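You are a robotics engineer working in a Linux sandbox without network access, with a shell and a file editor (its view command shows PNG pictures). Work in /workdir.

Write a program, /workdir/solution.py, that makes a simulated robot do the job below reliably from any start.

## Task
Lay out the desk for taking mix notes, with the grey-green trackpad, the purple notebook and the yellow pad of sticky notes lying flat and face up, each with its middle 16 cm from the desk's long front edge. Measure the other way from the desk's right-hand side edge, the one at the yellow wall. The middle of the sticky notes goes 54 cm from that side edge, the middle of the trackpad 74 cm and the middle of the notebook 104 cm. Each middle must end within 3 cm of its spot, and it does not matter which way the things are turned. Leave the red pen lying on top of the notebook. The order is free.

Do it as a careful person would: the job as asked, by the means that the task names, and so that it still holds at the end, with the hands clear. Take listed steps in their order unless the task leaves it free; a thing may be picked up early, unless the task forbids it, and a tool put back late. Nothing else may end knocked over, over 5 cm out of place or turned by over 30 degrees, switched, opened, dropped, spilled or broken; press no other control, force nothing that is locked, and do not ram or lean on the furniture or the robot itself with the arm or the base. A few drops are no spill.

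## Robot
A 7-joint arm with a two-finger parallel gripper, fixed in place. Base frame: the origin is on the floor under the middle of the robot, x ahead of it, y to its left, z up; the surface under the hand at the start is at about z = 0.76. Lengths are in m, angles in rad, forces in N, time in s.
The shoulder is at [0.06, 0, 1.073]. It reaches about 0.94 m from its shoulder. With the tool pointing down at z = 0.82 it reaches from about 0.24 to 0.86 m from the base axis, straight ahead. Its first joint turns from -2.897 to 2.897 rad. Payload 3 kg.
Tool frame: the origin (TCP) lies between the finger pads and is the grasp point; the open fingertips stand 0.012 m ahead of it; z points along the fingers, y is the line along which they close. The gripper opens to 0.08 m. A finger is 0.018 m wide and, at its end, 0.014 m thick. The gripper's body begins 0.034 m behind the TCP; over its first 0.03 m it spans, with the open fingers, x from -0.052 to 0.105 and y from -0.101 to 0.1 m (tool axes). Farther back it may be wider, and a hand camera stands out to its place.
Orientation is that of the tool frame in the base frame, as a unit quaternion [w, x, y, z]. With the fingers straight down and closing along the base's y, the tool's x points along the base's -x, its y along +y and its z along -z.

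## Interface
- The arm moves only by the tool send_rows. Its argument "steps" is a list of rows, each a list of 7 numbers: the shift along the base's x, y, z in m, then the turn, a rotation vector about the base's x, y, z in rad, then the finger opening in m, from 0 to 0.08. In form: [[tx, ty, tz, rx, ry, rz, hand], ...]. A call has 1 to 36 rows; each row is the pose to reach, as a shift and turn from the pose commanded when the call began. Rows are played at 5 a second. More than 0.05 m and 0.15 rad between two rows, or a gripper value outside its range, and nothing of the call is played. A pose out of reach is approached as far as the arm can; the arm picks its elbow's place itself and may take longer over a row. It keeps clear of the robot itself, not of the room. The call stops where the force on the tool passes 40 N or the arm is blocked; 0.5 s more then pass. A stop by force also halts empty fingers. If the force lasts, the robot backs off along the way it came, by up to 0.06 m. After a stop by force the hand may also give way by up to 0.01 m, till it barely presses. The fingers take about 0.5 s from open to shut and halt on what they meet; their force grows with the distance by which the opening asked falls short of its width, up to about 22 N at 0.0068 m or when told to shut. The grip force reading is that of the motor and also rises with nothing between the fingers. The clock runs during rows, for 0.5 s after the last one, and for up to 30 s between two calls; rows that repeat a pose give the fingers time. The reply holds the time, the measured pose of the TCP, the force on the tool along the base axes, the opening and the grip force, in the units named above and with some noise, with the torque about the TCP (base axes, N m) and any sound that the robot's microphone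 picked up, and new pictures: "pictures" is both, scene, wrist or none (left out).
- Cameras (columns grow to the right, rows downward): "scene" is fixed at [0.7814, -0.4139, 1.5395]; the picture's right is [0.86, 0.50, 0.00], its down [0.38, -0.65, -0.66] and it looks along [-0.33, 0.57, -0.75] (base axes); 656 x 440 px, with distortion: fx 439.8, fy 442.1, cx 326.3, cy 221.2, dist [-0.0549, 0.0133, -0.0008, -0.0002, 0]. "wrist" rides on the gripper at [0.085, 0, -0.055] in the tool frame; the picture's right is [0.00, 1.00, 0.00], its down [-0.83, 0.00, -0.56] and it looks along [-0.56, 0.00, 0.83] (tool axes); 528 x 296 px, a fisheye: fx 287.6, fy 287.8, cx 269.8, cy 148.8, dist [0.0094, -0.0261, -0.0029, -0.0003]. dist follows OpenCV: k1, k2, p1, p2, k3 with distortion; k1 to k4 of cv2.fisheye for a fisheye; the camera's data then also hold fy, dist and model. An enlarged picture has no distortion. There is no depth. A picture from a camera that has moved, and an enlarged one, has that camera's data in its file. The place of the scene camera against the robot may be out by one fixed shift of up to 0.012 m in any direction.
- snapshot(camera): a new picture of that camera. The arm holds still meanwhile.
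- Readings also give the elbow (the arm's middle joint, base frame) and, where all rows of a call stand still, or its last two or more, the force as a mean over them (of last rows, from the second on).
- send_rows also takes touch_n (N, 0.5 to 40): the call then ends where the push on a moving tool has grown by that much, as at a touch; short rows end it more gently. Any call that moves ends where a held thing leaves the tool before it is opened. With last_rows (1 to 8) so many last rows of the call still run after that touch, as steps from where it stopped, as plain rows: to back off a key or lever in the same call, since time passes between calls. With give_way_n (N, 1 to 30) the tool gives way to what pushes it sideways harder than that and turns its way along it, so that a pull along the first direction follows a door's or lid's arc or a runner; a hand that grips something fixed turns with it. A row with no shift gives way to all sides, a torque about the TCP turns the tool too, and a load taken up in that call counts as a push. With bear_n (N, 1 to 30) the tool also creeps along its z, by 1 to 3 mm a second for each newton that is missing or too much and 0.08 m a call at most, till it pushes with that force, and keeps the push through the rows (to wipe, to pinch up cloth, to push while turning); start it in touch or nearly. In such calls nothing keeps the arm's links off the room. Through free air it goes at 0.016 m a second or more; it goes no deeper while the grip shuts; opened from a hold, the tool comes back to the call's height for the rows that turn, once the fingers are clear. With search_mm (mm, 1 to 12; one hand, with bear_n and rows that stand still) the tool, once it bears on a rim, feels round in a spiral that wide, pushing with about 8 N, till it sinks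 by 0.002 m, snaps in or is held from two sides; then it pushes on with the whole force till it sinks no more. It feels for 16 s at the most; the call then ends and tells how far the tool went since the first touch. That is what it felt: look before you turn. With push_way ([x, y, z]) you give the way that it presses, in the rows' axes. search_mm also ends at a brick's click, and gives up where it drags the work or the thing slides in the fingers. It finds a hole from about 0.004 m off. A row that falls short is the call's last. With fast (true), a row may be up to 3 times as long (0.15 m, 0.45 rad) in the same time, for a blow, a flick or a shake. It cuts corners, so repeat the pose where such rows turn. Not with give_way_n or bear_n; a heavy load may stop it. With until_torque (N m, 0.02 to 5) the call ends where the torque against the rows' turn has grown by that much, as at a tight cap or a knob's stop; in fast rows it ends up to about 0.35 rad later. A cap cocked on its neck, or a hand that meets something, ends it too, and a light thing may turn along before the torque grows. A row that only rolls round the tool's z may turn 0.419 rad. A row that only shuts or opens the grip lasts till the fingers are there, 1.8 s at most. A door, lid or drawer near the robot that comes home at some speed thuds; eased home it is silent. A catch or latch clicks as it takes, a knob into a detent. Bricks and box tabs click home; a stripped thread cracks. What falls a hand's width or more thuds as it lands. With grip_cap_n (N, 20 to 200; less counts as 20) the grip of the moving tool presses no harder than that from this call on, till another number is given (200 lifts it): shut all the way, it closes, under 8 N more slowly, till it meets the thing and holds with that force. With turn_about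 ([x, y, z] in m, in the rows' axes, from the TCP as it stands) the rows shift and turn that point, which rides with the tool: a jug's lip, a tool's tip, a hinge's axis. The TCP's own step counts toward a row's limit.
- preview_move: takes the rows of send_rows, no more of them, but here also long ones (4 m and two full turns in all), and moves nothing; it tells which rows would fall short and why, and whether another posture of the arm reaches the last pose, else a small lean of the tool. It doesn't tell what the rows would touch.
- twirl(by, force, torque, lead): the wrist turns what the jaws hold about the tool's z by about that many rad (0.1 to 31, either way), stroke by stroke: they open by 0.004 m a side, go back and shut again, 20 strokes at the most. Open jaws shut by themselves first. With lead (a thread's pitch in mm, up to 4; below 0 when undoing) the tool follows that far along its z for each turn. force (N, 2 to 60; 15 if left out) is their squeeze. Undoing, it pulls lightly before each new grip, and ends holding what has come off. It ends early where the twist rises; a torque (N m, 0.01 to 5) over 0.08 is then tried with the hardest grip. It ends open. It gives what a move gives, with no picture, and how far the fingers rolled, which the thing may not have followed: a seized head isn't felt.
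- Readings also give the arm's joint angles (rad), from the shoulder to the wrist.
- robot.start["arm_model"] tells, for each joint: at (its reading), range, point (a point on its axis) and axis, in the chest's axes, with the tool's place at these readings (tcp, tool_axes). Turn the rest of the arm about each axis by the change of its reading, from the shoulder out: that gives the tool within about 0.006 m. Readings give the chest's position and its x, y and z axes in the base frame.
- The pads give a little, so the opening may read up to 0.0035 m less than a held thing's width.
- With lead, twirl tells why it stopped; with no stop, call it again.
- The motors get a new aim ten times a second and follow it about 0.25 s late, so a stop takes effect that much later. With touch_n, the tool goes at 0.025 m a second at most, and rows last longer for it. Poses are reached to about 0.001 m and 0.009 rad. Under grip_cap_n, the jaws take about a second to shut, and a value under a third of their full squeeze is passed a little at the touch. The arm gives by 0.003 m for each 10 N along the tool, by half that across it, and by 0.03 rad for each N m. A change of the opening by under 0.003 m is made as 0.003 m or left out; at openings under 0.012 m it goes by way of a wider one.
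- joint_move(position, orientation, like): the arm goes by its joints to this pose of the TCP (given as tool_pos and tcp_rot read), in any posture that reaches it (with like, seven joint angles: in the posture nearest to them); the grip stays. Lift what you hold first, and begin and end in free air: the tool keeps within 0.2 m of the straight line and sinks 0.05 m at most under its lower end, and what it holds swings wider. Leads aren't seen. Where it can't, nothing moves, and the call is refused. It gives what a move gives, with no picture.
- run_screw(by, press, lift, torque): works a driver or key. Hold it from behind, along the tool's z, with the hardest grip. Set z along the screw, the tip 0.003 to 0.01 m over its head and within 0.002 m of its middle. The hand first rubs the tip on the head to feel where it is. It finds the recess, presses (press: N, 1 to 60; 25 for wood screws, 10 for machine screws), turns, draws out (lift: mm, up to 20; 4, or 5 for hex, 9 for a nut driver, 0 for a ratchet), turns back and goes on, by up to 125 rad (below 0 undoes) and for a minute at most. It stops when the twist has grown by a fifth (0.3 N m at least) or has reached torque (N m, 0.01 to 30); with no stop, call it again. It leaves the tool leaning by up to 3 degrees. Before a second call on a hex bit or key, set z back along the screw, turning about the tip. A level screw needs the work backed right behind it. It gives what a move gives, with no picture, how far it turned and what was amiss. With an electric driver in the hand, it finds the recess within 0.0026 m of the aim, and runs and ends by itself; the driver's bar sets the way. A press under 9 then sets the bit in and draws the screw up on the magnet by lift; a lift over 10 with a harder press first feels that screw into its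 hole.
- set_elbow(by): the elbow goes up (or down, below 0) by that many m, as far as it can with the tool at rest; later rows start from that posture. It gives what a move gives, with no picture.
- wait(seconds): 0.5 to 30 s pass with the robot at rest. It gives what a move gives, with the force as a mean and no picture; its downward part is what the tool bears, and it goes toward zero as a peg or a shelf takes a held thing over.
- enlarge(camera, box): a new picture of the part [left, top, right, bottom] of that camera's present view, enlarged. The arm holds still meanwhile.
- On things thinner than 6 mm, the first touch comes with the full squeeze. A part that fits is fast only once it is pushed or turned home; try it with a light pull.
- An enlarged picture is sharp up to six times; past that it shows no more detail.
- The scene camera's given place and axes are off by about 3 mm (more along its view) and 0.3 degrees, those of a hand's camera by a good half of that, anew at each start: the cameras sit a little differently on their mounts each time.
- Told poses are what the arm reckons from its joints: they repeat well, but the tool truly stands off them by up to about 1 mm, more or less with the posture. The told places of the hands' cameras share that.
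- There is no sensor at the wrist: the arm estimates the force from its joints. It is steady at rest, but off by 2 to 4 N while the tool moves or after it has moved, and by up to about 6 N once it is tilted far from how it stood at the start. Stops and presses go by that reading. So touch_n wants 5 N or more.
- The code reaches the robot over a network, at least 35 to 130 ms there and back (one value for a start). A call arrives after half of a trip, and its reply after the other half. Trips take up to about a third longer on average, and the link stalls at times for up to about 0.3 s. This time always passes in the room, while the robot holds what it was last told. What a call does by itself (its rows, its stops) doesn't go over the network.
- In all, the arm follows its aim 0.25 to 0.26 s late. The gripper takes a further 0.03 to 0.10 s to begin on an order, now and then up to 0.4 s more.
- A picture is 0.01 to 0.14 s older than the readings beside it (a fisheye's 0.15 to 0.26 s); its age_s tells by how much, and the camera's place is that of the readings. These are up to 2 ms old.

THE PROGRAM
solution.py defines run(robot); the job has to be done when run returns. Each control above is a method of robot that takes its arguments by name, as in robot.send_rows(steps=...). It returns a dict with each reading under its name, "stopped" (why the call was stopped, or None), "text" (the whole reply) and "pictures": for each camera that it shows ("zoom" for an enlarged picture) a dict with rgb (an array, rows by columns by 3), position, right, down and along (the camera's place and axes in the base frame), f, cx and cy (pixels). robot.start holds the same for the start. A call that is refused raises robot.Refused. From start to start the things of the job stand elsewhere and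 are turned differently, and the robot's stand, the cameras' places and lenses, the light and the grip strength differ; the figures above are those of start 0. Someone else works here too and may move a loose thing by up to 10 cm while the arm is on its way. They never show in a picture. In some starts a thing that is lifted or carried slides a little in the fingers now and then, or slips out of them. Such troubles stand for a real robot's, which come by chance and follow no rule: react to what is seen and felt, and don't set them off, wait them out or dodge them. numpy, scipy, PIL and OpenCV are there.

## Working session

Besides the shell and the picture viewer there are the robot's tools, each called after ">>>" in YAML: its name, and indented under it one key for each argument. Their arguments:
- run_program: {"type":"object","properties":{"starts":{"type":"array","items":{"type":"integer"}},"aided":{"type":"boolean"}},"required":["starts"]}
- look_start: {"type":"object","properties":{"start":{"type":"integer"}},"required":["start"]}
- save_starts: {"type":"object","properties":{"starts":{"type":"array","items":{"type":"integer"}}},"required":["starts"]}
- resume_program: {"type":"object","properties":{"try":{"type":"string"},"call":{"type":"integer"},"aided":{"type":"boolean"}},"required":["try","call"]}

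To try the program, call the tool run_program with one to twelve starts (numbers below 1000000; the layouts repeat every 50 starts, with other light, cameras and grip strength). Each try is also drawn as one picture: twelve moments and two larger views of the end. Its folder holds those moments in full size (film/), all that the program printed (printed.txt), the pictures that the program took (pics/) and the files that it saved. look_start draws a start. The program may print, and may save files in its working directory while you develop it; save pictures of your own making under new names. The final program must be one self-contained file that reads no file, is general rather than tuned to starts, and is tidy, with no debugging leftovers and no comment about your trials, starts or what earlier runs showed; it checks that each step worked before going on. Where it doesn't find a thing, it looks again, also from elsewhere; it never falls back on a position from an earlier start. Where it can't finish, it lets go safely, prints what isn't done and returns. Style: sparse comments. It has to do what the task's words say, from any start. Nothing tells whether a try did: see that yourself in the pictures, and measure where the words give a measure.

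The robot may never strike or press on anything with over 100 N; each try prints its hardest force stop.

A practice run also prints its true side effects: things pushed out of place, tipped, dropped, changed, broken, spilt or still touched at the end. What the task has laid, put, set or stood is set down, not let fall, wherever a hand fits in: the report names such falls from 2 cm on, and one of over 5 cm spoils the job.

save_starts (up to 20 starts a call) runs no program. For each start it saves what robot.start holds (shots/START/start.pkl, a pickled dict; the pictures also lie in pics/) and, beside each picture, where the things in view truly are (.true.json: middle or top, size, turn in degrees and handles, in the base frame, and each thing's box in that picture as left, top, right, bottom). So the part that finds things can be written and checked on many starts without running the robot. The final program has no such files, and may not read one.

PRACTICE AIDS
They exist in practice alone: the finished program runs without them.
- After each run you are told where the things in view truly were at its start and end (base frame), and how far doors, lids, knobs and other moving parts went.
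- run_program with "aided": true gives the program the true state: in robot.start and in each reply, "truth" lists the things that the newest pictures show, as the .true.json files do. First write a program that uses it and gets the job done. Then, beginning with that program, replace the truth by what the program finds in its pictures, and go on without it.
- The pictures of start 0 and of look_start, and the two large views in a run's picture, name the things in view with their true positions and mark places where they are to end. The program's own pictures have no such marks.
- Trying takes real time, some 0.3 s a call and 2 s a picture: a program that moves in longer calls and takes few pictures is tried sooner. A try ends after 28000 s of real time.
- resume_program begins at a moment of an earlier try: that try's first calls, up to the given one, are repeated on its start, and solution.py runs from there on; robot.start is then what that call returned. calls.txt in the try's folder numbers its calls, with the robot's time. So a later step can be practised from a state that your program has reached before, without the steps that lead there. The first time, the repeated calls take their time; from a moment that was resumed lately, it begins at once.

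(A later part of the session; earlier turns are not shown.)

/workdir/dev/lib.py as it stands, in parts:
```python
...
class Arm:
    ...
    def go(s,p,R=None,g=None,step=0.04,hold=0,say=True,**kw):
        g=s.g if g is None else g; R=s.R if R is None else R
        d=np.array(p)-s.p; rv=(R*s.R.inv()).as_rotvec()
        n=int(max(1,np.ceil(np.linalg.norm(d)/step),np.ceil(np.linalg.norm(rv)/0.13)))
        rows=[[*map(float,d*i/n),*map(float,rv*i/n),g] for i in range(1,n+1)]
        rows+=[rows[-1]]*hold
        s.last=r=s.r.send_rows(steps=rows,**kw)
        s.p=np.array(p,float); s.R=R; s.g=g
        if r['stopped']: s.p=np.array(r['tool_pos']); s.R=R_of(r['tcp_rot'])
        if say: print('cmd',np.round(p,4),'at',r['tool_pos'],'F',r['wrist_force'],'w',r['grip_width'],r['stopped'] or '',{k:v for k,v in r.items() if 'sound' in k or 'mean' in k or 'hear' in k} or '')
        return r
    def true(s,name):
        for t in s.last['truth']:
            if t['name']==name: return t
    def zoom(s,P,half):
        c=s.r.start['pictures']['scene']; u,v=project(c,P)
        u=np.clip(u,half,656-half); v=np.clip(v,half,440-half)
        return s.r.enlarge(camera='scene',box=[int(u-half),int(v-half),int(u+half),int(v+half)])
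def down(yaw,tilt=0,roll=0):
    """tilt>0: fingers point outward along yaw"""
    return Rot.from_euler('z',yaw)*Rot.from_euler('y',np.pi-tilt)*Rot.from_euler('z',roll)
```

>>> run_program:
  starts: [4]
  aided: true

```text
start 4: the program ran to its end; ended at 46 s after 33 calls; force stops 1, the hardest at 40 N; side effects: none; picture: runs/004_start4/film.png
truly, at the start (base frame, m): trackpad middle [0.678, 0.243, 0.765], turned -90.0 degrees; desk front top [0.57, 0.37, 0.76], turned -90.0 degrees; notebook middle [0.602, 0.555, 0.766], turned -90.0 degrees; pen middle [0.545, 0.403, 0.765], turned -51.0 degrees; sticky notes middle [0.651, -0.064, 0.765], turned 20.0 degrees; trackpad click plate middle [0.676, 0.243, 0.768], slid to -0.0 (shut 0.0, open 0.001); keypad enter key middle [0.788, 0.212, 0.767], slid to -0.0 (shut 0.0, open 0.001); keypad full-stop key middle [0.788, 0.231, 0.767], slid to -0.0 (shut 0.0, open 0.001); main click button middle [0.757, -0.017, 0.776], slid to -0.0 (shut 0.0, open 0.001); keypad zero key middle [0.788, 0.258, 0.767], slid to -0.0 (shut 0.0, open 0.001); keypad tab key middle [0.806, 0.213, 0.767], slid to -0.0 (shut 0.0, open 0.001); keypad three key middle [0.806, 0.231, 0.767], slid to -0.0 (shut 0.0, open 0.001); right arrow key middle [0.787, 0.29, 0.767], slid to -0.0 (shut 0.0, open 0.001); keypad two key middle [0.806, 0.249, 0.767], slid to -0.0 (shut 0.0, open 0.001); keypad one key middle [0.806, 0.267, 0.767], slid to -0.0 (shut 0.0, open 0.001); down arrow key middle [0.787, 0.308, 0.767], slid to -0.0 (shut 0.0, open 0.001)
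truly, at the end (base frame, m): trackpad middle [0.591, 0.204, 0.765], turned -72.0 degrees; desk front top [0.57, 0.37, 0.76], turned -90.0 degrees; notebook middle [0.602, 0.555, 0.766], turned -90.0 degrees; pen middle [0.545, 0.403, 0.765], turned -51.0 degrees; sticky notes middle [0.651, -0.064, 0.765], turned 20.0 degrees; trackpad click plate middle [0.59, 0.204, 0.768], slid to -0.0 (shut 0.0, open 0.001); keypad zero key middle [0.788, 0.258, 0.767], slid to -0.0 (shut 0.0, open 0.001); keypad full-stop key middle [0.788, 0.231, 0.767], slid to -0.0 (shut 0.0, open 0.001); keypad enter key middle [0.788, 0.212, 0.767], slid to -0.0 (shut 0.0, open 0.001); right arrow key middle [0.787, 0.29, 0.767], slid to -0.0 (shut 0.0, open 0.001); down arrow key middle [0.787, 0.308, 0.767], slid to -0.0 (shut 0.0, open 0.001); keypad two key middle [0.806, 0.249, 0.767], slid to -0.0 (shut 0.0, open 0.001); keypad three key middle [0.806, 0.231, 0.767], slid to -0.0 (shut 0.0, open 0.001); keypad one key middle [0.806, 0.267, 0.767], slid to -0.0 (shut 0.0, open 0.001); left arrow key middle [0.787, 0.326, 0.767], slid to -0.0 (shut 0.0, open 0.001); keypad tab key middle [0.806, 0.213, 0.767], slid to -0.0 (shut 0.0, open 0.001)
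truly, parts that move: trackpad click plate slides from 0 (shut) to 1 (open) mm: -0 at the start, -0 to -0 on the way, -0 at the end; keypad enter key slides from 0 (shut) to 1 (open) mm: -0 at the start, -0 to -0 on the way, -0 at the end; keypad full-stop key slides from 0 (shut) to 1 (open) mm: -0 at the start, -0 to -0 on the way, -0 at the end; main click button slides from 0 (shut) to 1 (open) mm: -0 at the start, -0 to -0 on the way, -0 at the end; keypad zero key slides from 0 (shut) to 1 (open) mm: -0 at the start, -0 to -0 on the way, -0 at the end; keypad tab key slides from 0 (shut) to 1 (open) mm: -0 at the start, -0 to -0 on the way, -0 at the end; keypad three key slides from 0 (shut) to 1 (open) mm: -0 at the start, -0 to -0 on the way, -0 at the end; right arrow key slides from 0 (shut) to 1 (open) mm: -0 at the start, -0 to -0 on the way, -0 at the end
 'trackpad click plate', 'centre': [0.613, 0.22, 0.772], 'handles': [[0.613, 0.22, 0.772]], 'moves': 'slides', 'axis': [-0.02, 0.0, -1.0], 'now': -0.0, 'shut_open': [0.0, 0.001]}
cmd [0.678  0.243  0.7788] at [0.6766, 0.2414, 0.7876] F [-3.2, -1.4, 17.3] w 0.0  {'mean force': [-3.2, -1.36, 17.26]}
    {'name': 'trackpad click plate', 'centre': [0.613, 0.22, 0.772], 'handles': [[0.613, 0.22, 0.772]], 'moves': 'slides', 'axis': [-0.02, 0.0, -1.0], 'now': -0.0, 'shut_open': [0.0, 0.001]}
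cmd [0.678  0.243  0.7784] at [0.6767, 0.2414, 0.7875] F [-5.3, -1.9, 19.8] w 0.0  {'mean force': [-5.33, -1.89, 19.84]}
    {'name': 'trackpad click plate', 'centre': [0.613, 0.22, 0.772], 'handles': [[0.614, 0.22, 0.773]], 'moves': 'slides', 'axis': [-0.02, 0.0, -1.0], 'now': -0.0, 'shut_open': [0.0, 0.001]}
cmd [0.678 0.243 0.778] at [0.6767, 0.2414, 0.7875] F [-5.4, -1.9, 19.8] w 0.0  {'mean force': [-5.3, -1.9, 19.82]}
    {'name': 'trackpad click plate', 'centre': [0.613, 0.22, 0.772], 'handles': [[0.614, 0.22, 0.773]], 'moves': 'slides', 'axis': [-0.03, 0.0, -1.0], 'now': -0.0, 'shut_open': [0.0, 0.001]}
cmd [0.678  0.243  0.7776] at [0.6767, 0.2414, 0.7875] F [-6.0, -2.2, 21.9] w 0.0  {'mean force': [-5.97, -2.21, 21.63]}
    {'name': 'trackpad click plate', 'centre': [0.613, 0.22, 0.772], 'handles': [[0.614, 0.22, 0.773]], 'moves': 'slides', 'axis': [-0.02, 0.0, -1.0], 'now': -0.0, 'shut_open': [0.0, 0.001]}
clock: 42.3
tool_pos: [0.6767, 0.2414, 0.7875]
tcp_rot: [0.17, 0.553, 0.797, 0.174]
wrist_force: [-6.0, -2.2, 21.9]
mean force: [-5.97, -2.21, 21.63]
ft_torque: [-0.06, 0.54, 0.03]
grip_width: 0.0
finger_force: 27.8
joint angles: [0.613, 0.742, -0.171, 2.023, 0.401, -0.091, 1.318]
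elbow: [0.292, 0.1458, 1.2509]
joints allow a turn about the tool's z of: [1.396, -6.283]
chest position: [-0.0006, -0.0002, 1.073]
chest axes: [[1.0, 0.0, 0.0006], [0.0, 1.0, 0.0002], [-0.0006, -0.0002, 1.0]]
cmd [0.628  0.243  0.7776] at [0.6446, 0.2411, 0.7885] F [-5.1, -2.8, 8.5] w 0.0002 stopped in row 10: the force on the tool passed its limit at 40 N (the readings are from after the stop); the commanded pose is now the measured one 
{'name': 'trackpad', 'centre': [0.591, 0.204, 0.765], 'size': [0.16, 0.115, 0.01], 'yaw': -72.0, 'tilt': 0, 'foot_top_z': [0.76, 0.771]}
cmd [0.628 0.243 0.85 ] at [0.6281, 0.2431, 0.8485] F [0.3, -0.7, -0.6] w 0.0  
{'name': 'trackpad', 'centre': [0.591, 0.204, 0.765], 'size': [0.16, 0.115, 0.01], 'yaw': -72.0, 'tilt': 0, 'foot_top_z': [0.76, 0.77]}
```

```bash
cd /workdir/runs/004_start4 && head -30 printed.txt | cut -c1-260; python3 -c "
import cv2,numpy as np,glob
fs=sorted(glob.glob('pics/*zoom.png'));print(fs)
ims=[cv2.resize(cv2.imread(f),(440,440)) for f in fs]
ims+=[ims[0]*0]*(8-len(ims))
cv2.imwrite('/tmp/a.png',np.vstack([np.hstack(ims[i:i+4]) for i in range(0,8,4)]))
"
```

```text
cmd [0.55 0.55 1.1 ] at [0.5503, 0.5506, 1.1003] F [0.2, -0.6, 0.3] w 0.0  
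cmd [0.55 0.55 1.1 ] at [0.5495, 0.5501, 1.1004] F [-0.6, -1.0, 0.3] w 0.0  
cmd [0.55 0.55 1.1 ] at [0.5484, 0.5485, 1.0992] F [1.0, -0.8, 0.0] w 0.0  
cmd [0.55 0.55 1.1 ] at [0.5484, 0.5473, 1.0999] F [1.1, -1.7, 0.8] w 0.0  
cmd [0.55 0.55 1.1 ] at [0.5478, 0.5491, 1.0997] F [1.4, 0.5, 0.5] w 0.04  
cmd [0.678 0.243 0.9  ] at [0.6764, 0.2415, 0.8996] F [-0.6, 0.4, 0.0] w 0.0  
cmd [0.678 0.243 0.79 ] at [0.6759, 0.2413, 0.7893] F [1.3, 0.1, 1.1] w 0.0  {'mean force': [1.26, 0.06, 0.69], 'heard': 'click'}
clock: 18.3
tool_pos: [0.6759, 0.2413, 0.7893]
tcp_rot: [0.171, 0.552, 0.797, 0.172]
wrist_force: [1.3, 0.1, 1.1]
mean force: [1.26, 0.06, 0.69]
ft_torque: [-0.12, 0.16, 0.02]
grip_width: 0.0
finger_force: 28.2
joint angles: [0.628, 0.735, -0.185, 2.03, 0.401, -0.087, 1.323]
elbow: [0.2888, 0.1482, 1.253]
joints allow a turn about the tool's z of: [1.396, -6.283]
chest position: [0.0001, 0.0, 1.0731]
chest axes: [[1.0, 0.0, 0.0], [0.0, 1.0, 0.0], [0.0, 0.0, 1.0]]
heard: click
cmd [0.678 0.243 0.784] at [0.676, 0.2415, 0.7878] F [-1.6, -0.1, 8.8] w 0.0  {'mean force': [-1.69, -0.15, 8.88]}
    {'name': 'trackpad click plate', 'centre': [0.613, 0.22, 0.768], 'handles': [[0.613, 0.22, 0.769]], 'moves': 'slides', 'axis': [0.04, 0.0, -1.0], 'now': -0.0, 'shut_open': [0.0, 0.001]}
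cmd [0.678  0.243  0.7836] at [0.6761, 0.2415, 0.7878] F [-2.2, -0.3, 10.6] w 0.0  {'mean force': [-2.29, -0.32, 10.57]}
    {'name': 'trackpad click plate', 'centre': [0.613, 0.22, 0.768], 'handles': [[0.613, 0.22, 0.769]], 'moves': 'slides', 'axis': [0.04, 0.0, -1.0], 'now': -0.0, 'shut_open': [0.0, 0.001]}
cmd [0.678  0.243  0.7832] at [0.6761, 0.2415, 0.7878] F [-2.3, -0.3, 10.5] w 0.0  {'mean force': [-2.3, -0.28, 10.55]}
    {'name': 'trackpad click plate', 'centre': [0.613, 0.22, 0.768], 'handles': [[0.613, 0.22, 0.769]], 'moves': 'slides', 'axis': [0.04, 0.0, -1.0], 'now': -0.0, 'shut_open': [0.0, 0.001]}
cmd [0.678  0.243  0.7828] at [0.6761, 0.2415, 0.7877] F [-2.9, -0.6, 12.4] w 0.0  {'mean force': [-2.96, -0.56, 12.46]}
    {'name': 'trackpad click plate', 'centre': [0.613, 0.22, 0.768], 'handles': [[0.613, 0.22, 0.769]], 'moves': 'slides', 'axis': [0.04, 0.0, -1.0], 'now': -0.0, 'shut_open': [0.0, 0.001]}
cmd [0.678  0.243  0.7824] at [0.6761, 0.2415, 0.7877] F [-2.9, -0.6, 12.4] w 0.0  {'mean force': [-2.93, -0.56, 12.39]}
['pics/002_zoom.png', 'pics/005_zoom.png', 'pics/006_zoom.png', 'pics/008_zoom.png', 'pics/009_zoom.png', 'pics/013_zoom.png', 'pics/014_zoom.png']
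```

View /tmp/a.png

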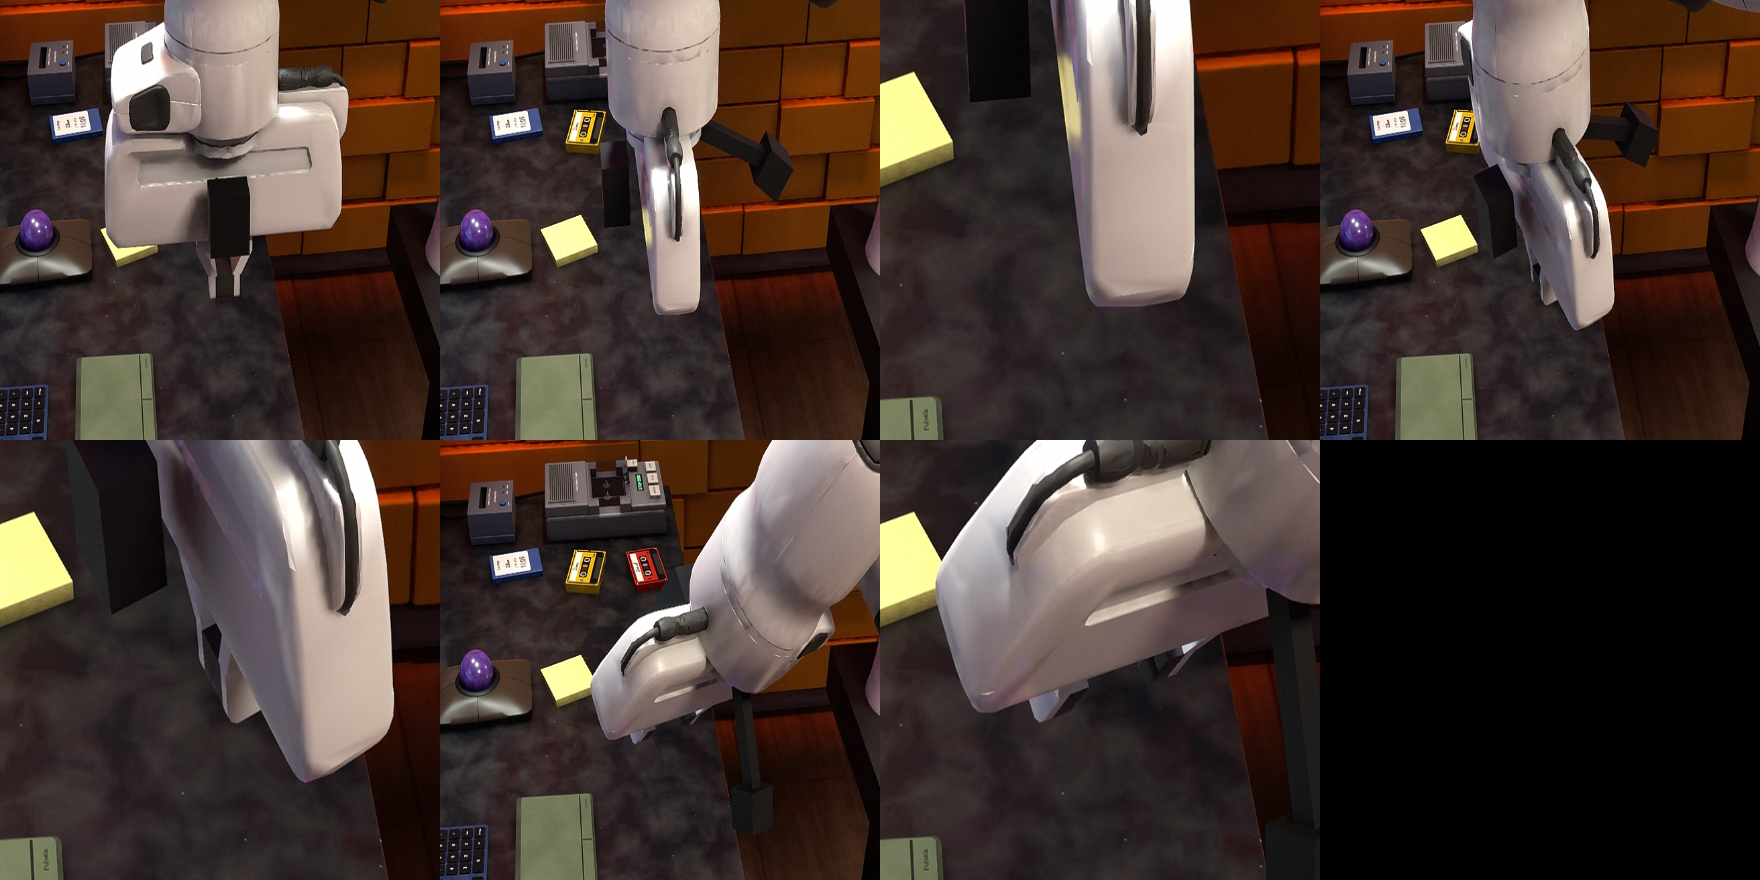

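```bash
cd /workdir && cat > dev/e1.py <<'E'
def run(robot):
    a=Arm(robot)
    P=np.array([0.55,0.55,1.1])
    print(a.go(P,down(0,0.0),g=0.0)['text'])
    r=a.go(P,down(np.pi/2,-0.6),g=0.0); print({k:v for k,v in r.items() if k not in('truth',)}); print(down(np.pi/2,-0.6).as_quat())
    r=a.go(P,down(0,0),g=0.0); print(r['text'])
E
cat dev/lib.py dev/e1.py > solution.py; cat runs/004_start4/calls.txt | head -14
```

```text
1 3.2 s send_rows
2 3.3 s enlarge
3 6.5 s send_rows
4 6.6 s enlarge
5 6.7 s enlarge
6 8.2 s send_rows
7 8.3 s enlarge
8 8.4 s enlarge
9 11.8 s send_rows
10 13.4 s send_rows
11 13.5 s enlarge
12 13.6 s enlarge
13 16.5 s send_rows
14 18.3 s send_rows
```

>>> run_program:
  starts: [4]
  aided: true

```text
start 4: the program ran to its end; ended at 9 s after 3 calls; force stops 0; side effects: none; picture: runs/005_start4/film.png
truly, at the start (base frame, m): trackpad middle [0.678, 0.243, 0.765], turned -90.0 degrees; desk front top [0.57, 0.37, 0.76], turned -90.0 degrees; notebook middle [0.602, 0.555, 0.766], turned -90.0 degrees; pen middle [0.545, 0.403, 0.765], turned -51.0 degrees; sticky notes middle [0.651, -0.064, 0.765], turned 20.0 degrees; trackpad click plate middle [0.676, 0.243, 0.768], slid to -0.0 (shut 0.0, open 0.001); keypad enter key middle [0.788, 0.212, 0.767], slid to -0.0 (shut 0.0, open 0.001); keypad full-stop key middle [0.788, 0.231, 0.767], slid to -0.0 (shut 0.0, open 0.001); main click button middle [0.757, -0.017, 0.776], slid to -0.0 (shut 0.0, open 0.001); keypad zero key middle [0.788, 0.258, 0.767], slid to -0.0 (shut 0.0, open 0.001); keypad tab key middle [0.806, 0.213, 0.767], slid to -0.0 (shut 0.0, open 0.001); keypad three key middle [0.806, 0.231, 0.767], slid to -0.0 (shut 0.0, open 0.001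); right arrow key middle [0.787, 0.29, 0.767], slid to -0.0 (shut 0.0, open 0.001); keypad two key middle [0.806, 0.249, 0.767], slid to -0.0 (shut 0.0, open 0.001); keypad one key middle [0.806, 0.267, 0.767], slid to -0.0 (shut 0.0, open 0.001); down arrow key middle [0.787, 0.308, 0.767], slid to -0.0 (shut 0.0, open 0.001)
truly, at the end (base frame, m): trackpad middle [0.678, 0.243, 0.765], turned -90.0 degrees; desk front top [0.57, 0.37, 0.76], turned -90.0 degrees; notebook middle [0.602, 0.555, 0.766], turned -90.0 degrees; pen middle [0.545, 0.403, 0.765], turned -51.0 degrees; sticky notes middle [0.651, -0.064, 0.765], turned 20.0 degrees; alt key middle [0.784, 0.551, 0.767], slid to -0.0 (shut 0.0, open 0.001); fn key middle [0.783, 0.574, 0.767], slid to -0.0 (shut 0.0, open 0.001); control key middle [0.783, 0.599, 0.767], slid to -0.0 (shut 0.0, open 0.001); space bar middle [0.785, 0.476, 0.767], slid to -0.0 (shut 0.0, open 0.001); letter x key middle [0.802, 0.545, 0.767], slid to -0.0 (shut 0.0, open 0.001); letter z key middle [0.802, 0.563, 0.767], slid to -0.0 (shut 0.0, open 0.001); letter c key middle [0.802, 0.527, 0.767], slid to -0.0 (shut 0.0, open 0.001); shift key middle [0.801, 0.593, 0.767], slid to -0.0 (shut 0.0, open 0.001); letter v key middle [0.802, 0.508, 0.767], slid to -0.0 (shut 0.0, open 0.001); letter b key middle [0.803, 0.49, 0.767], slid to -0.0 (shut 0.0, open 0.001); letter n key middle [0.803, 0.472, 0.767], slid to -0.0 (shut 0.0, open 0.001)
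truly, parts that move: trackpad click plate slides from 0 (shut) to 1 (open) mm: -0 at the start, -0 to -0 on the way, -0 at the end; keypad enter key slides from 0 (shut) to 1 (open) mm: -0 at the start, -0 to -0 on the way, -0 at the end; keypad full-stop key slides from 0 (shut) to 1 (open) mm: -0 at the start, -0 to -0 on the way, -0 at the end; main click button slides from 0 (shut) to 1 (open) mm: -0 at the start, -0 to -0 on the way, -0 at the end; keypad zero key slides from 0 (shut) to 1 (open) mm: -0 at the start, -0 to -0 on the way, -0 at the end; keypad tab key slides from 0 (shut) to 1 (open) mm: -0 at the start, -0 to -0 on the way, -0 at the end; keypad three key slides from 0 (shut) to 1 (open) mm: -0 at the start, -0 to -0 on the way, -0 at the end; right arrow key slides from 0 (shut) to 1 (open) mm: -0 at the start, -0 to -0 on the way, -0 at the end
cmd [0.55 0.55 1.1 ] at [0.5497, 0.55, 1.0993] F [-0.8, -0.4, 0.2] w 0.0  
clock: 2.9
tool_pos: [0.5497, 0.55, 1.0993]
tcp_rot: [-0.001, 0.001, 1.0, 0.0]
wrist_force: [-0.8, -0.4, 0.2]
ft_torque: [0.08, -0.14, -0.03]
grip_width: 0.0
finger_force: 27.0
joint angles: [0.709, 0.66, 0.22, 1.047, -0.134, 1.447, 0.904]
elbow: [0.2439, 0.1809, 1.273]
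joints allow a turn about the tool's z of: [1.222, -4.712]
chest position: [0.0001, 0.0001, 1.0731]
chest axes: [[1.0, 0.0001, 0.0], [-0.0001, 1.0, 0.0], [0.0, 0.0, 1.0]]
cmd [0.55 0.55 1.1 ] at [0.5481, 0.5496, 1.0984] F [-0.1, 0.3, -0.4] w 0.0  
{'stopped': None, 'text': "clock: 4.3\ntool_pos: [0.5481, 0.5496, 1.0984]\ntcp_rot: [-0.049, -0.164, 0.984, -0.05]\nwrist_force: [-0.1, 0.3, -0.4]\nft_torque: [0.08, -0.01, 0.09]\ngrip_width: 0.0\nfinger_force: 26.9\njoint angles: [0.798, 1.025, 0.223, 0.377, -0.204, 1.887, 0.548]\nelbow: [0.2648, 0.2358, 1.1679]\nout of reach, approached as far as the arm can: row 4 (row 4: the arm is stretched; short by 0.002 m and 0.157 rad)\njoints allow a turn about the tool's z of: [1.571, -4.189]\nchest position: [0.0001, 0.0, 1.0731]\nchest axes: [[1.0, 0.0, 0.0], [0.0, 1.0, 0.0], [0.0, 0.0, 1.0]]", 'clock': 4.3, 'tool_pos': [0.5481, 0.5496, 1.0984], 'tcp_rot': [-0.049, -0.164, 0.984, -0.05], 'wrist_force': [-0.1, 0.3, -0.4], 'ft_torque': [0.08, -0.01, 0.09], 'grip_width': 0.0, 'finger_force': 26.9, 'joint angles': [0.798, 1.025, 0.223, 0.377, -0.204, 1.887, 0.548], 'elbow': [0.2648, 0.2358, 1.1679], 'out of reach, approached as far as the arm can': 'row 4 (row 4: the arm is stretched; short by 0.002 m and 0.157 rad)', "joints allow a turn about the tool's z of": [1.571, -4.189], 'chest position': [0.0001, 0.0, 1.0731], 'chest axes': [[1.0, 0.0, 0.0], [0.0, 1.0, 0.0], [0.0, 0.0, 1.0]], 'pictures': {}}
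[-0.67552491  0.67552491 -0.20896434 -0.20896434]
cmd [0.55 0.55 1.1 ] at [0.5482, 0.5488, 1.0995] F [1.7, 0.0, -0.1] w 0.0  
clock: 8.7
tool_pos: [0.5482, 0.5488, 1.0995]
tcp_rot: [0.171, 0.552, 0.798, 0.17]
wrist_force: [1.7, 0.0, -0.1]
ft_torque: [-0.05, 0.21, -0.01]
grip_width: 0.0
finger_force: 27.2
joint angles: [1.578, 0.513, -0.827, 1.613, 0.08, 0.78, 2.058]
elbow: [0.1192, 0.204, 1.3211]
joints allow a turn about the tool's z of: [0.349, -6.109]
chest position: [0.0001, 0.0, 1.0731]
chest axes: [[1.0, 0.0, 0.0], [0.0, 1.0, 0.0], [0.0, 0.0, 1.0]]
```

```bash
cd /workdir && python3 - <<'E'
s=open('dev/lib.py').read()
s=s.replace("        if r['stopped']: s.p=","        short=[v for k,v in r.items() if k.startswith('out of reach')]\n        if short: print('SHORT',short)\n        if r['stopped'] or short: s.p=")
open('dev/lib.py','w').write(s)
E
cat > dev/e1.py <<'E'
def run(robot):
    a=Arm(robot)
    a.go([0.678,0.243,0.9],down(0),g=0)
    a.go([0.678,0.243,0.79],hold=3)
    for z in np.arange(0.784,0.7775,-0.0006):
        a.go([0.678,0.243,z],hold=3); t=a.true('trackpad click plate'); print('   ',t['now'],t['centre'])
    a.zoom([0.678,0.243,0.78],40)
    a.go([0.648,0.243,z],hold=3,step=0.005); print(a.true('trackpad')['centre'])
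    a.go([0.648,0.243,0.85]); print(a.true('trackpad')['centre'])
    a.go([0.5,0.1,0.80])
    for z in np.arange(0.775,0.767,-0.001):
        a.go([0.5,0.1,z],hold=3)
    a.go([0.5,0.1,0.85])
E
cat dev/lib.py dev/e1.py > solution.py
```

```text
(no output)
```

>>> run_program:
  starts: [4]
  aided: true

```text
start 4: the program ran to its end; ended at 38 s after 27 calls; force stops 0; side effects: none; picture: runs/006_start4/film.png
truly, at the start (base frame, m): trackpad middle [0.678, 0.243, 0.765], turned -90.0 degrees; desk front top [0.57, 0.37, 0.76], turned -90.0 degrees; notebook middle [0.602, 0.555, 0.766], turned -90.0 degrees; pen middle [0.545, 0.403, 0.765], turned -51.0 degrees; sticky notes middle [0.651, -0.064, 0.765], turned 20.0 degrees; trackpad click plate middle [0.676, 0.243, 0.768], slid to -0.0 (shut 0.0, open 0.001); keypad enter key middle [0.788, 0.212, 0.767], slid to -0.0 (shut 0.0, open 0.001); keypad full-stop key middle [0.788, 0.231, 0.767], slid to -0.0 (shut 0.0, open 0.001); main click button middle [0.757, -0.017, 0.776], slid to -0.0 (shut 0.0, open 0.001); keypad zero key middle [0.788, 0.258, 0.767], slid to -0.0 (shut 0.0, open 0.001); keypad tab key middle [0.806, 0.213, 0.767], slid to -0.0 (shut 0.0, open 0.001); keypad three key middle [0.806, 0.231, 0.767], slid to -0.0 (shut 0.0, open 0.001); right arrow key middle [0.787, 0.29, 0.767], slid to -0.0 (shut 0.0, open 0.001); keypad two key middle [0.806, 0.249, 0.767], slid to -0.0 (shut 0.0, open 0.001); keypad one key middle [0.806, 0.267, 0.767], slid to -0.0 (shut 0.0, open 0.001); down arrow key middle [0.787, 0.308, 0.767], slid to -0.0 (shut 0.0, open 0.001)
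truly, at the end (base frame, m): trackpad middle [0.676, 0.243, 0.765], turned -90.0 degrees; desk front top [0.57, 0.37, 0.76], turned -90.0 degrees; notebook middle [0.602, 0.555, 0.766], turned -90.0 degrees; pen middle [0.545, 0.403, 0.765], turned -51.0 degrees; sticky notes middle [0.651, -0.064, 0.765], turned 20.0 degrees; trackpad click plate middle [0.674, 0.243, 0.768], slid to -0.0 (shut 0.0, open 0.001); main click button middle [0.757, -0.017, 0.776], slid to -0.0 (shut 0.0, open 0.001); keypad enter key middle [0.788, 0.212, 0.767], slid to -0.0 (shut 0.0, open 0.001); menu click button middle [0.76, -0.079, 0.776], slid to -0.0 (shut 0.0, open 0.001); keypad full-stop key middle [0.788, 0.231, 0.767], slid to -0.0 (shut 0.0, open 0.001); keypad tab key middle [0.806, 0.213, 0.767], slid to -0.0 (shut 0.0, open 0.001); keypad zero key middle [0.788, 0.258, 0.767], slid to -0.0 (shut 0.0, open 0.001); trackball ball middle [0.803, -0.045, 0.795], turned -90.0 degrees; keypad three key middle [0.806, 0.231, 0.767], slid to -0.0 (shut 0.0, open 0.001); keypad two key middle [0.806, 0.249, 0.767], slid to -0.0 (shut 0.0, open 0.001); keypad equals key middle [0.825, 0.213, 0.768], slid to -0.0 (shut 0.0, open 0.001)
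truly, parts that move: trackpad click plate slides from 0 (shut) to 1 (open) mm: -0 at the start, -0 to 1 on the way, -0 at the end; keypad enter key slides from 0 (shut) to 1 (open) mm: -0 at the start, -0 to -0 on the way, -0 at the end; keypad full-stop key slides from 0 (shut) to 1 (open) mm: -0 at the start, -0 to -0 on the way, -0 at the end; main click button slides from 0 (shut) to 1 (open) mm: -0 at the start, -0 to -0 on the way, -0 at the end; keypad zero key slides from 0 (shut) to 1 (open) mm: -0 at the start, -0 to -0 on the way, -0 at the end; keypad tab key slides from 0 (shut) to 1 (open) mm: -0 at the start, -0 to -0 on the way, -0 at the end; keypad three key slides from 0 (shut) to 1 (open) mm: -0 at the start, -0 to -0 on the way, -0 at the end; right arrow key slides from 0 (shut) to 1 (open) mm: -0 at the start, -0 to -0 on the way, -0 at the end
    0.0001 [0.676, 0.243, 0.768]
cmd [0.678  0.243  0.7816] at [0.6778, 0.2429, 0.7821] F [0.2, 0.6, 0.8] w 0.0  {'mean force': [0.26, 0.57, 0.8]}
    0.0001 [0.676, 0.243, 0.768]
cmd [0.678 0.243 0.781] at [0.6778, 0.2433, 0.7816] F [0.3, 0.6, 1.0] w 0.0  {'mean force': [0.3, 0.54, 1.08], 'heard': 'click'}
    0.0007 [0.676, 0.243, 0.768]
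cmd [0.678  0.243  0.7804] at [0.6778, 0.2433, 0.7813] F [0.1, 0.5, 2.2] w 0.0  {'mean force': [0.11, 0.43, 2.05]}
    0.001 [0.676, 0.243, 0.767]
cmd [0.678  0.243  0.7798] at [0.6778, 0.2433, 0.7813] F [0.0, 0.4, 2.8] w 0.0  {'mean force': [-0.06, 0.38, 2.76]}
    0.001 [0.676, 0.243, 0.767]
cmd [0.678  0.243  0.7792] at [0.6778, 0.2433, 0.7813] F [-1.0, 0.1, 4.7] w 0.0  {'mean force': [-0.98, 0.05, 4.65]}
    0.001 [0.676, 0.243, 0.767]
cmd [0.678  0.243  0.7786] at [0.6778, 0.2433, 0.7813] F [-1.0, 0.0, 4.6] w 0.0  {'mean force': [-0.91, 0.05, 4.65]}
    0.001 [0.676, 0.243, 0.767]
cmd [0.678 0.243 0.778] at [0.6778, 0.2433, 0.7812] F [-2.0, -0.3, 6.6] w 0.0  {'mean force': [-1.95, -0.29, 6.58]}
    0.001 [0.676, 0.243, 0.767]
cmd [0.648 0.243 0.778] at [0.6487, 0.2432, 0.7802] F [2.9, -0.8, 4.2] w 0.0  {'mean force': [2.81, -0.7, 4.2]}
[0.676, 0.243, 0.765]
cmd [0.648 0.243 0.85 ] at [0.6468, 0.2431, 0.85] F [0.2, -0.7, -0.2] w 0.0  
[0.676, 0.243, 0.765]
cmd [0.5 0.1 0.8] at [0.5001, 0.0999, 0.8005] F [0.3, -0.4, 0.7] w 0.0  
cmd [0.5   0.1   0.775] at [0.4998, 0.1005, 0.775] F [0.2, -0.9, 0.4] w 0.0  {'mean force': [0.28, -0.89, 0.2]}
cmd [0.5   0.1   0.774] at [0.4999, 0.1004, 0.7743] F [0.2, -1.0, 0.7] w 0.0  {'mean force': [0.15, -1.04, 0.63]}
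cmd [0.5   0.1   0.773] at [0.4999, 0.1005, 0.7734] F [0.0, -1.1, 0.7] w 0.0  {'mean force': [0.04, -1.16, 0.66]}
cmd [0.5   0.1   0.772] at [0.4999, 0.1004, 0.7725] F [0.2, -1.0, 0.5] w 0.0  {'mean force': [-0.2, -1.22, 1.55]}
cmd [0.5   0.1   0.771] at [0.4999, 0.1005, 0.7725] F [-0.5, -1.2, 3.2] w 0.0  {'mean force': [-0.52, -1.21, 3.24]}
cmd [0.5  0.1  0.77] at [0.4999, 0.1005, 0.7725] F [-1.4, -1.4, 5.9] w 0.0  {'mean force': [-1.38, -1.39, 5.87]}
cmd [0.5   0.1   0.769] at [0.4999, 0.1005, 0.7725] F [-2.3, -1.6, 8.6] w 0.0  {'mean force': [-2.28, -1.58, 8.49]}
cmd [0.5   0.1   0.768] at [0.4999, 0.1005, 0.7725] F [-3.2, -1.7, 11.1] w 0.0  {'mean force': [-3.15, -1.79, 11.1]}
cmd [0.5   0.1   0.767] at [0.4999, 0.1005, 0.7725] F [-4.0, -2.0, 13.7] w 0.0  {'mean force': [-4.02, -1.99, 13.68]}
cmd [0.5  0.1  0.85] at [0.499, 0.1005, 0.8492] F [0.3, -1.1, -0.1] w 0.0
```

```bash
cd /workdir && cat $(ls -d runs/* | tail -1)/printed.txt
```

```text
cmd [0.678 0.243 0.9  ] at [0.6785, 0.2439, 0.9006] F [-0.8, -0.5, 0.7] w 0.0  
cmd [0.678 0.243 0.79 ] at [0.6778, 0.243, 0.79] F [0.2, -0.5, 0.3] w 0.0  {'mean force': [0.3, -0.34, -0.08]}
cmd [0.678 0.243 0.784] at [0.6777, 0.2429, 0.7839] F [0.5, 0.5, 0.4] w 0.0  {'mean force': [0.47, 0.45, 0.24]}
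    -0.0 [0.676, 0.243, 0.768]
cmd [0.678  0.243  0.7834] at [0.6777, 0.2429, 0.7839] F [0.4, 0.4, 0.2] w 0.0  {'mean force': [0.43, 0.46, 0.27]}
    -0.0 [0.676, 0.243, 0.768]
cmd [0.678  0.243  0.7828] at [0.6777, 0.243, 0.7829] F [0.4, 0.5, 0.2] w 0.0  {'mean force': [0.42, 0.59, 0.12]}
    -0.0 [0.676, 0.243, 0.768]
cmd [0.678  0.243  0.7822] at [0.6778, 0.2429, 0.7822] F [0.3, 0.6, 0.7] w 0.0  {'mean force': [0.19, 0.52, 0.68]}
    0.0001 [0.676, 0.243, 0.768]
cmd [0.678  0.243  0.7816] at [0.6778, 0.2429, 0.7821] F [0.2, 0.6, 0.8] w 0.0  {'mean force': [0.26, 0.57, 0.8]}
    0.0001 [0.676, 0.243, 0.768]
cmd [0.678 0.243 0.781] at [0.6778, 0.2433, 0.7816] F [0.3, 0.6, 1.0] w 0.0  {'mean force': [0.3, 0.54, 1.08], 'heard': 'click'}
    0.0007 [0.676, 0.243, 0.768]
cmd [0.678  0.243  0.7804] at [0.6778, 0.2433, 0.7813] F [0.1, 0.5, 2.2] w 0.0  {'mean force': [0.11, 0.43, 2.05]}
    0.001 [0.676, 0.243, 0.767]
cmd [0.678  0.243  0.7798] at [0.6778, 0.2433, 0.7813] F [0.0, 0.4, 2.8] w 0.0  {'mean force': [-0.06, 0.38, 2.76]}
    0.001 [0.676, 0.243, 0.767]
cmd [0.678  0.243  0.7792] at [0.6778, 0.2433, 0.7813] F [-1.0, 0.1, 4.7] w 0.0  {'mean force': [-0.98, 0.05, 4.65]}
    0.001 [0.676, 0.243, 0.767]
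cmd [0.678  0.243  0.7786] at [0.6778, 0.2433, 0.7813] F [-1.0, 0.0, 4.6] w 0.0  {'mean force': [-0.91, 0.05, 4.65]}
    0.001 [0.676, 0.243, 0.767]
cmd [0.678 0.243 0.778] at [0.6778, 0.2433, 0.7812] F [-2.0, -0.3, 6.6] w 0.0  {'mean force': [-1.95, -0.29, 6.58]}
    0.001 [0.676, 0.243, 0.767]
cmd [0.648 0.243 0.778] at [0.6487, 0.2432, 0.7802] F [2.9, -0.8, 4.2] w 0.0  {'mean force': [2.81, -0.7, 4.2]}
[0.676, 0.243, 0.765]
cmd [0.648 0.243 0.85 ] at [0.6468, 0.2431, 0.85] F [0.2, -0.7, -0.2] w 0.0  
[0.676, 0.243, 0.765]
cmd [0.5 0.1 0.8] at [0.5001, 0.0999, 0.8005] F [0.3, -0.4, 0.7] w 0.0  
cmd [0.5   0.1   0.775] at [0.4998, 0.1005, 0.775] F [0.2, -0.9, 0.4] w 0.0  {'mean force': [0.28, -0.89, 0.2]}
cmd [0.5   0.1   0.774] at [0.4999, 0.1004, 0.7743] F [0.2, -1.0, 0.7] w 0.0  {'mean force': [0.15, -1.04, 0.63]}
cmd [0.5   0.1   0.773] at [0.4999, 0.1005, 0.7734] F [0.0, -1.1, 0.7] w 0.0  {'mean force': [0.04, -1.16, 0.66]}
cmd [0.5   0.1   0.772] at [0.4999, 0.1004, 0.7725] F [0.2, -1.0, 0.5] w 0.0  {'mean force': [-0.2, -1.22, 1.55]}
cmd [0.5   0.1   0.771] at [0.4999, 0.1005, 0.7725] F [-0.5, -1.2, 3.2] w 0.0  {'mean force': [-0.52, -1.21, 3.24]}
cmd [0.5  0.1  0.77] at [0.4999, 0.1005, 0.7725] F [-1.4, -1.4, 5.9] w 0.0  {'mean force': [-1.38, -1.39, 5.87]}
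cmd [0.5   0.1   0.769] at [0.4999, 0.1005, 0.7725] F [-2.3, -1.6, 8.6] w 0.0  {'mean force': [-2.28, -1.58, 8.49]}
cmd [0.5   0.1   0.768] at [0.4999, 0.1005, 0.7725] F [-3.2, -1.7, 11.1] w 0.0  {'mean force': [-3.15, -1.79, 11.1]}
cmd [0.5   0.1   0.767] at [0.4999, 0.1005, 0.7725] F [-4.0, -2.0, 13.7] w 0.0  {'mean force': [-4.02, -1.99, 13.68]}
cmd [0.5  0.1  0.85] at [0.499, 0.1005, 0.8492] F [0.3, -1.1, -0.1] w 0.0  
```

```bash
cd /workdir && cat > dev/e1.py <<'E'
import sys
def run(robot):
    sys.stdout=open('log.txt','w')
    a=Arm(robot)
    def st(n): t=a.true(n); print('    ',n,t['centre'],t['yaw'])
    print('desk friction')
    a.go([0.5,0.1,0.80],down(0),g=0,say=False)
    a.go([0.5,0.1,0.775],hold=3)
    a.go([0.5,0.1,0.766],hold=3)
    a.go([0.5,0.13,0.766],hold=3,step=0.005)
    a.go([0.5,0.10,0.766],hold=3,step=0.005)
    a.go([0.5,0.10,0.82],say=False)
    print('trackpad side push')
    a.go([0.678,0.243-0.11,0.82],say=False)
    a.go([0.678,0.243-0.11,0.775],hold=3)
    a.go([0.678,0.243-0.10,0.775],hold=3,step=0.005)
    a.go([0.678,0.243-0.08,0.775],hold=3,step=0.005); st('trackpad')
    a.go([0.678,0.243-0.07,0.775],hold=3,step=0.005); st('trackpad')
    a.go([0.678,0.243-0.09,0.775],hold=3,step=0.005); st('trackpad')
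    a.go([0.678,0.243-0.09,0.82],say=False)
    c=np.array(a.true('trackpad')['centre'])
    print('trackpad top')
    a.go([c[0],c[1],0.82],say=False)
    a.go([c[0],c[1],0.785],hold=3)
    a.go([c[0],c[1],0.773],hold=3)
    a.go([c[0],c[1]-0.03,0.773],hold=3,step=0.005); st('trackpad')
    a.go([c[0],c[1],0.773],hold=3,step=0.005); st('trackpad')
    a.go([c[0],c[1],0.83],say=False)
    for n,top in(('notebook',0.773),('sticky notes',0.77)):
        c=np.array(a.true(n)['centre'])
        a.go([c[0],c[1],0.83],say=False)
        a.go([c[0],c[1],top+0.016],hold=3)
        for dz in(0.002,0.005):
            a.go([c[0],c[1],top+0.012-dz],hold=3)
            a.go([c[0],c[1]+0.03,top+0.012-dz],hold=3,step=0.005); st(n)
            a.go([c[0],c[1],top+0.012-dz],hold=3,step=0.005); st(n)
        a.go([c[0],c[1],0.83],say=False)
    sys.stdout.flush()
E
cat dev/lib.py dev/e1.py > solution.py
```

```text
(no output)
```

>>> run_program:
  starts: [4]
  aided: true

```text
start 4: the program ran to its end; ended at 65 s after 37 calls; force stops 3, the hardest at 40 N; side effects: none; picture: runs/007_start4/film.png
truly, at the start (base frame, m): trackpad middle [0.678, 0.243, 0.765], turned -90.0 degrees; desk front top [0.57, 0.37, 0.76], turned -90.0 degrees; notebook middle [0.602, 0.555, 0.766], turned -90.0 degrees; pen middle [0.545, 0.403, 0.765], turned -51.0 degrees; sticky notes middle [0.651, -0.064, 0.765], turned 20.0 degrees; trackpad click plate middle [0.676, 0.243, 0.768], slid to -0.0 (shut 0.0, open 0.001); keypad enter key middle [0.788, 0.212, 0.767], slid to -0.0 (shut 0.0, open 0.001); keypad full-stop key middle [0.788, 0.231, 0.767], slid to -0.0 (shut 0.0, open 0.001); main click button middle [0.757, -0.017, 0.776], slid to -0.0 (shut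 0.0, open 0.001); keypad zero key middle [0.788, 0.258, 0.767], slid to -0.0 (shut 0.0, open 0.001); keypad tab key middle [0.806, 0.213, 0.767], slid to -0.0 (shut 0.0, open 0.001); keypad three key middle [0.806, 0.231, 0.767], slid to -0.0 (shut 0.0, open 0.001); right arrow key middle [0.787, 0.29, 0.767], slid to -0.0 (shut 0.0, open 0.001); keypad two key middle [0.806, 0.249, 0.767], slid to -0.0 (shut 0.0, open 0.001); keypad one key middle [0.806, 0.267, 0.767], slid to -0.0 (shut 0.0, open 0.001); down arrow key middle [0.787, 0.308, 0.767], slid to -0.0 (shut 0.0, open 0.001)
truly, at the end (base frame, m): trackpad middle [0.595, 0.227, 0.765], turned -90.0 degrees; desk front top [0.57, 0.37, 0.76], turned -90.0 degrees; notebook middle [0.601, 0.558, 0.766], turned -96.0 degrees; pen middle [0.545, 0.403, 0.765], turned -51.0 degrees; sticky notes middle [0.653, -0.063, 0.765], turned 22.0 degrees; menu click button middle [0.76, -0.079, 0.776], slid to -0.0 (shut 0.0, open 0.001); main click button middle [0.757, -0.017, 0.776], slid to -0.0 (shut 0.0, open 0.001); trackball ball middle [0.803, -0.045, 0.795], turned -90.0 degrees; trackball middle [0.798, -0.048, 0.776], turned -88.0 degrees; cassette middle [0.61, -0.34, 0.766], turned -102.0 degrees; trackpad click plate middle [0.593, 0.227, 0.768], slid to -0.0 (shut 0.0, open 0.001); keypad enter key middle [0.788, 0.212, 0.767], slid to -0.0 (shut 0.0, open 0.001); cassette middle [0.49, -0.33, 0.766], turned -83.0 degrees; treble b key middle [0.943, 0.065, 0.817], turned to -0.0 degrees (shut 0.0, open 3.0); highest c key middle [0.952, 0.044, 0.817], turned to -0.0 degrees (shut 0.0, open 3.0); keypad tab key middle [0.806, 0.213, 0.767], slid to -0.0 (shut 0.0, open 0.001)
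truly, parts that move: trackpad click plate slides from 0 (shut) to 1 (open) mm: -0 at the start, -0 to 1 on the way, -0 at the end; keypad enter key slides from 0 (shut) to 1 (open) mm: -0 at the start, -0 to -0 on the way, -0 at the end; keypad full-stop key slides from 0 (shut) to 1 (open) mm: -0 at the start, -0 to -0 on the way, -0 at the end; main click button slides from 0 (shut) to 1 (open) mm: -0 at the start, -0 to -0 on the way, -0 at the end; keypad zero key slides from 0 (shut) to 1 (open) mm: -0 at the start, -0 to -0 on the way, -0 at the end; keypad tab key slides from 0 (shut) to 1 (open) mm: -0 at the start, -0 to -0 on the way, -0 at the end; keypad three key slides from 0 (shut) to 1 (open) mm: -0 at the start, -0 to -0 on the way, -0 at the end; right arrow key slides from 0 (shut) to 1 (open) mm: -0 at the start, -0 to -0 on the way, -0 at the end
```

```bash
cd /workdir && cat $(ls -d runs/* | tail -1)/log.txt | sed "s/F \[[^]]*\]//; s/mean force//"
```

```text
desk friction
cmd [0.5   0.1   0.775] at [0.4999, 0.1001, 0.7751]  w 0.0  {'': [-0.64, -0.12, 0.25]}
cmd [0.5   0.1   0.766] at [0.4999, 0.1, 0.7725]  w 0.0 stopped in row 2: the force on the tool passed its limit at 40 N (the readings are from after the stop); the commanded pose is now the measured one 
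cmd [0.5   0.13  0.766] at [0.5002, 0.1008, 0.7731]  w 0.0 stopped in row 2: the force on the tool passed its limit at 40 N (the readings are from after the stop); the commanded pose is now the measured one 
cmd [0.5   0.1   0.766] at [0.5004, 0.1008, 0.7723]  w 0.0  {'': [-6.02, 0.72, 18.98]}
trackpad side push
cmd [0.678 0.133 0.775] at [0.6782, 0.1328, 0.7743]  w 0.0  {'': [-0.27, -1.91, 0.19]}
cmd [0.678 0.143 0.775] at [0.6784, 0.1435, 0.7746]  w 0.0  {'': [-0.2, -2.76, 0.39]}
cmd [0.678 0.163 0.775] at [0.678, 0.1628, 0.7745]  w 0.0  {'': [0.51, -1.19, 0.17]}
     trackpad [0.592, 0.237, 0.765] -90.0
cmd [0.678 0.173 0.775] at [0.6783, 0.1729, 0.774]  w 0.0  {'': [0.48, -0.57, 0.06]}
     trackpad [0.592, 0.237, 0.765] -90.0
cmd [0.678 0.153 0.775] at [0.6781, 0.1533, 0.7741]  w 0.0  {'': [0.59, 0.57, 0.11]}
     trackpad [0.592, 0.237, 0.765] -90.0
trackpad top
cmd [0.592 0.237 0.785] at [0.5923, 0.237, 0.7843]  w 0.0  {'': [0.78, -0.92, 0.2]}
cmd [0.592 0.237 0.773] at [0.5923, 0.2371, 0.7807]  w 0.0  {'': [-8.05, -4.66, 20.25], 'heard': 'click'}
cmd [0.592 0.207 0.773] at [0.5937, 0.2138, 0.7808]  w 0.0  {'': [-0.69, 11.53, 16.75]}
     trackpad [0.594, 0.22, 0.765] -90.0
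cmd [0.592 0.237 0.773] at [0.5946, 0.2226, 0.7815]  w 0.0 stopped in row 6: the force on the tool passed its limit at 40 N (the readings are from after the stop); the commanded pose is now the measured one {'heard': 'click'}
     trackpad [0.595, 0.227, 0.765] -90.0
cmd [0.602 0.555 0.789] at [0.6024, 0.5549, 0.7884]  w 0.0  {'': [0.79, -0.34, -0.56]}
cmd [0.602 0.555 0.783] at [0.6025, 0.555, 0.7858]  w 0.0  {'': [-1.34, -3.0, 5.61]}
cmd [0.602 0.585 0.783] at [0.6037, 0.5835, 0.7854]  w 0.0  {'': [0.06, -4.14, 5.05]}
     notebook [0.602, 0.58, 0.766] -96.0
cmd [0.602 0.555 0.783] at [0.6021, 0.5561, 0.7856]  w 0.0  {'': [-0.54, 2.84, 6.3]}
     notebook [0.601, 0.559, 0.766] -95.0
cmd [0.602 0.555 0.78 ] at [0.6021, 0.5561, 0.7855]  w 0.0  {'': [-4.9, -0.61, 12.05]}
cmd [0.602 0.585 0.78 ] at [0.6047, 0.5833, 0.7856]  w 0.0  {'': [1.55, -6.56, 11.17]}
     notebook [0.603, 0.586, 0.766] -97.0
cmd [0.602 0.555 0.78 ] at [0.6034, 0.5574, 0.7856]  w 0.0  {'': [1.78, 3.82, 9.97]}
     notebook [0.602, 0.56, 0.766] -97.0
cmd [ 0.651 -0.064  0.786] at [0.6516, -0.0645, 0.7858]  w 0.0  {'': [-0.22, -1.93, 0.59]}
cmd [ 0.651 -0.064  0.78 ] at [0.6518, -0.0644, 0.7825]  w 0.0  {'': [-3.04, -1.84, 6.75]}
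cmd [ 0.651 -0.034  0.78 ] at [0.6529, -0.0348, 0.7826]  w 0.0  {'': [-1.02, -2.06, 6.77]}
     sticky notes [0.653, -0.035, 0.765] 22.0
cmd [ 0.651 -0.064  0.78 ] at [0.6529, -0.0628, 0.7826]  w 0.0  {'': [-1.27, 2.52, 6.52]}
     sticky notes [0.653, -0.062, 0.765] 22.0
cmd [ 0.651 -0.064  0.777] at [0.6529, -0.0628, 0.7826]  w 0.0  {'': [-3.12, 3.91, 12.68]}
cmd [ 0.651 -0.034  0.777] at [0.6535, -0.0346, 0.7825]  w 0.0  {'': [-0.74, 0.06, 11.68]}
     sticky notes [0.653, -0.034, 0.765] 22.0
cmd [ 0.651 -0.064  0.777] at [0.6535, -0.0635, 0.7827]  w 0.0  {'': [1.04, 0.62, 11.48]}
     sticky notes [0.653, -0.063, 0.765] 22.0
```

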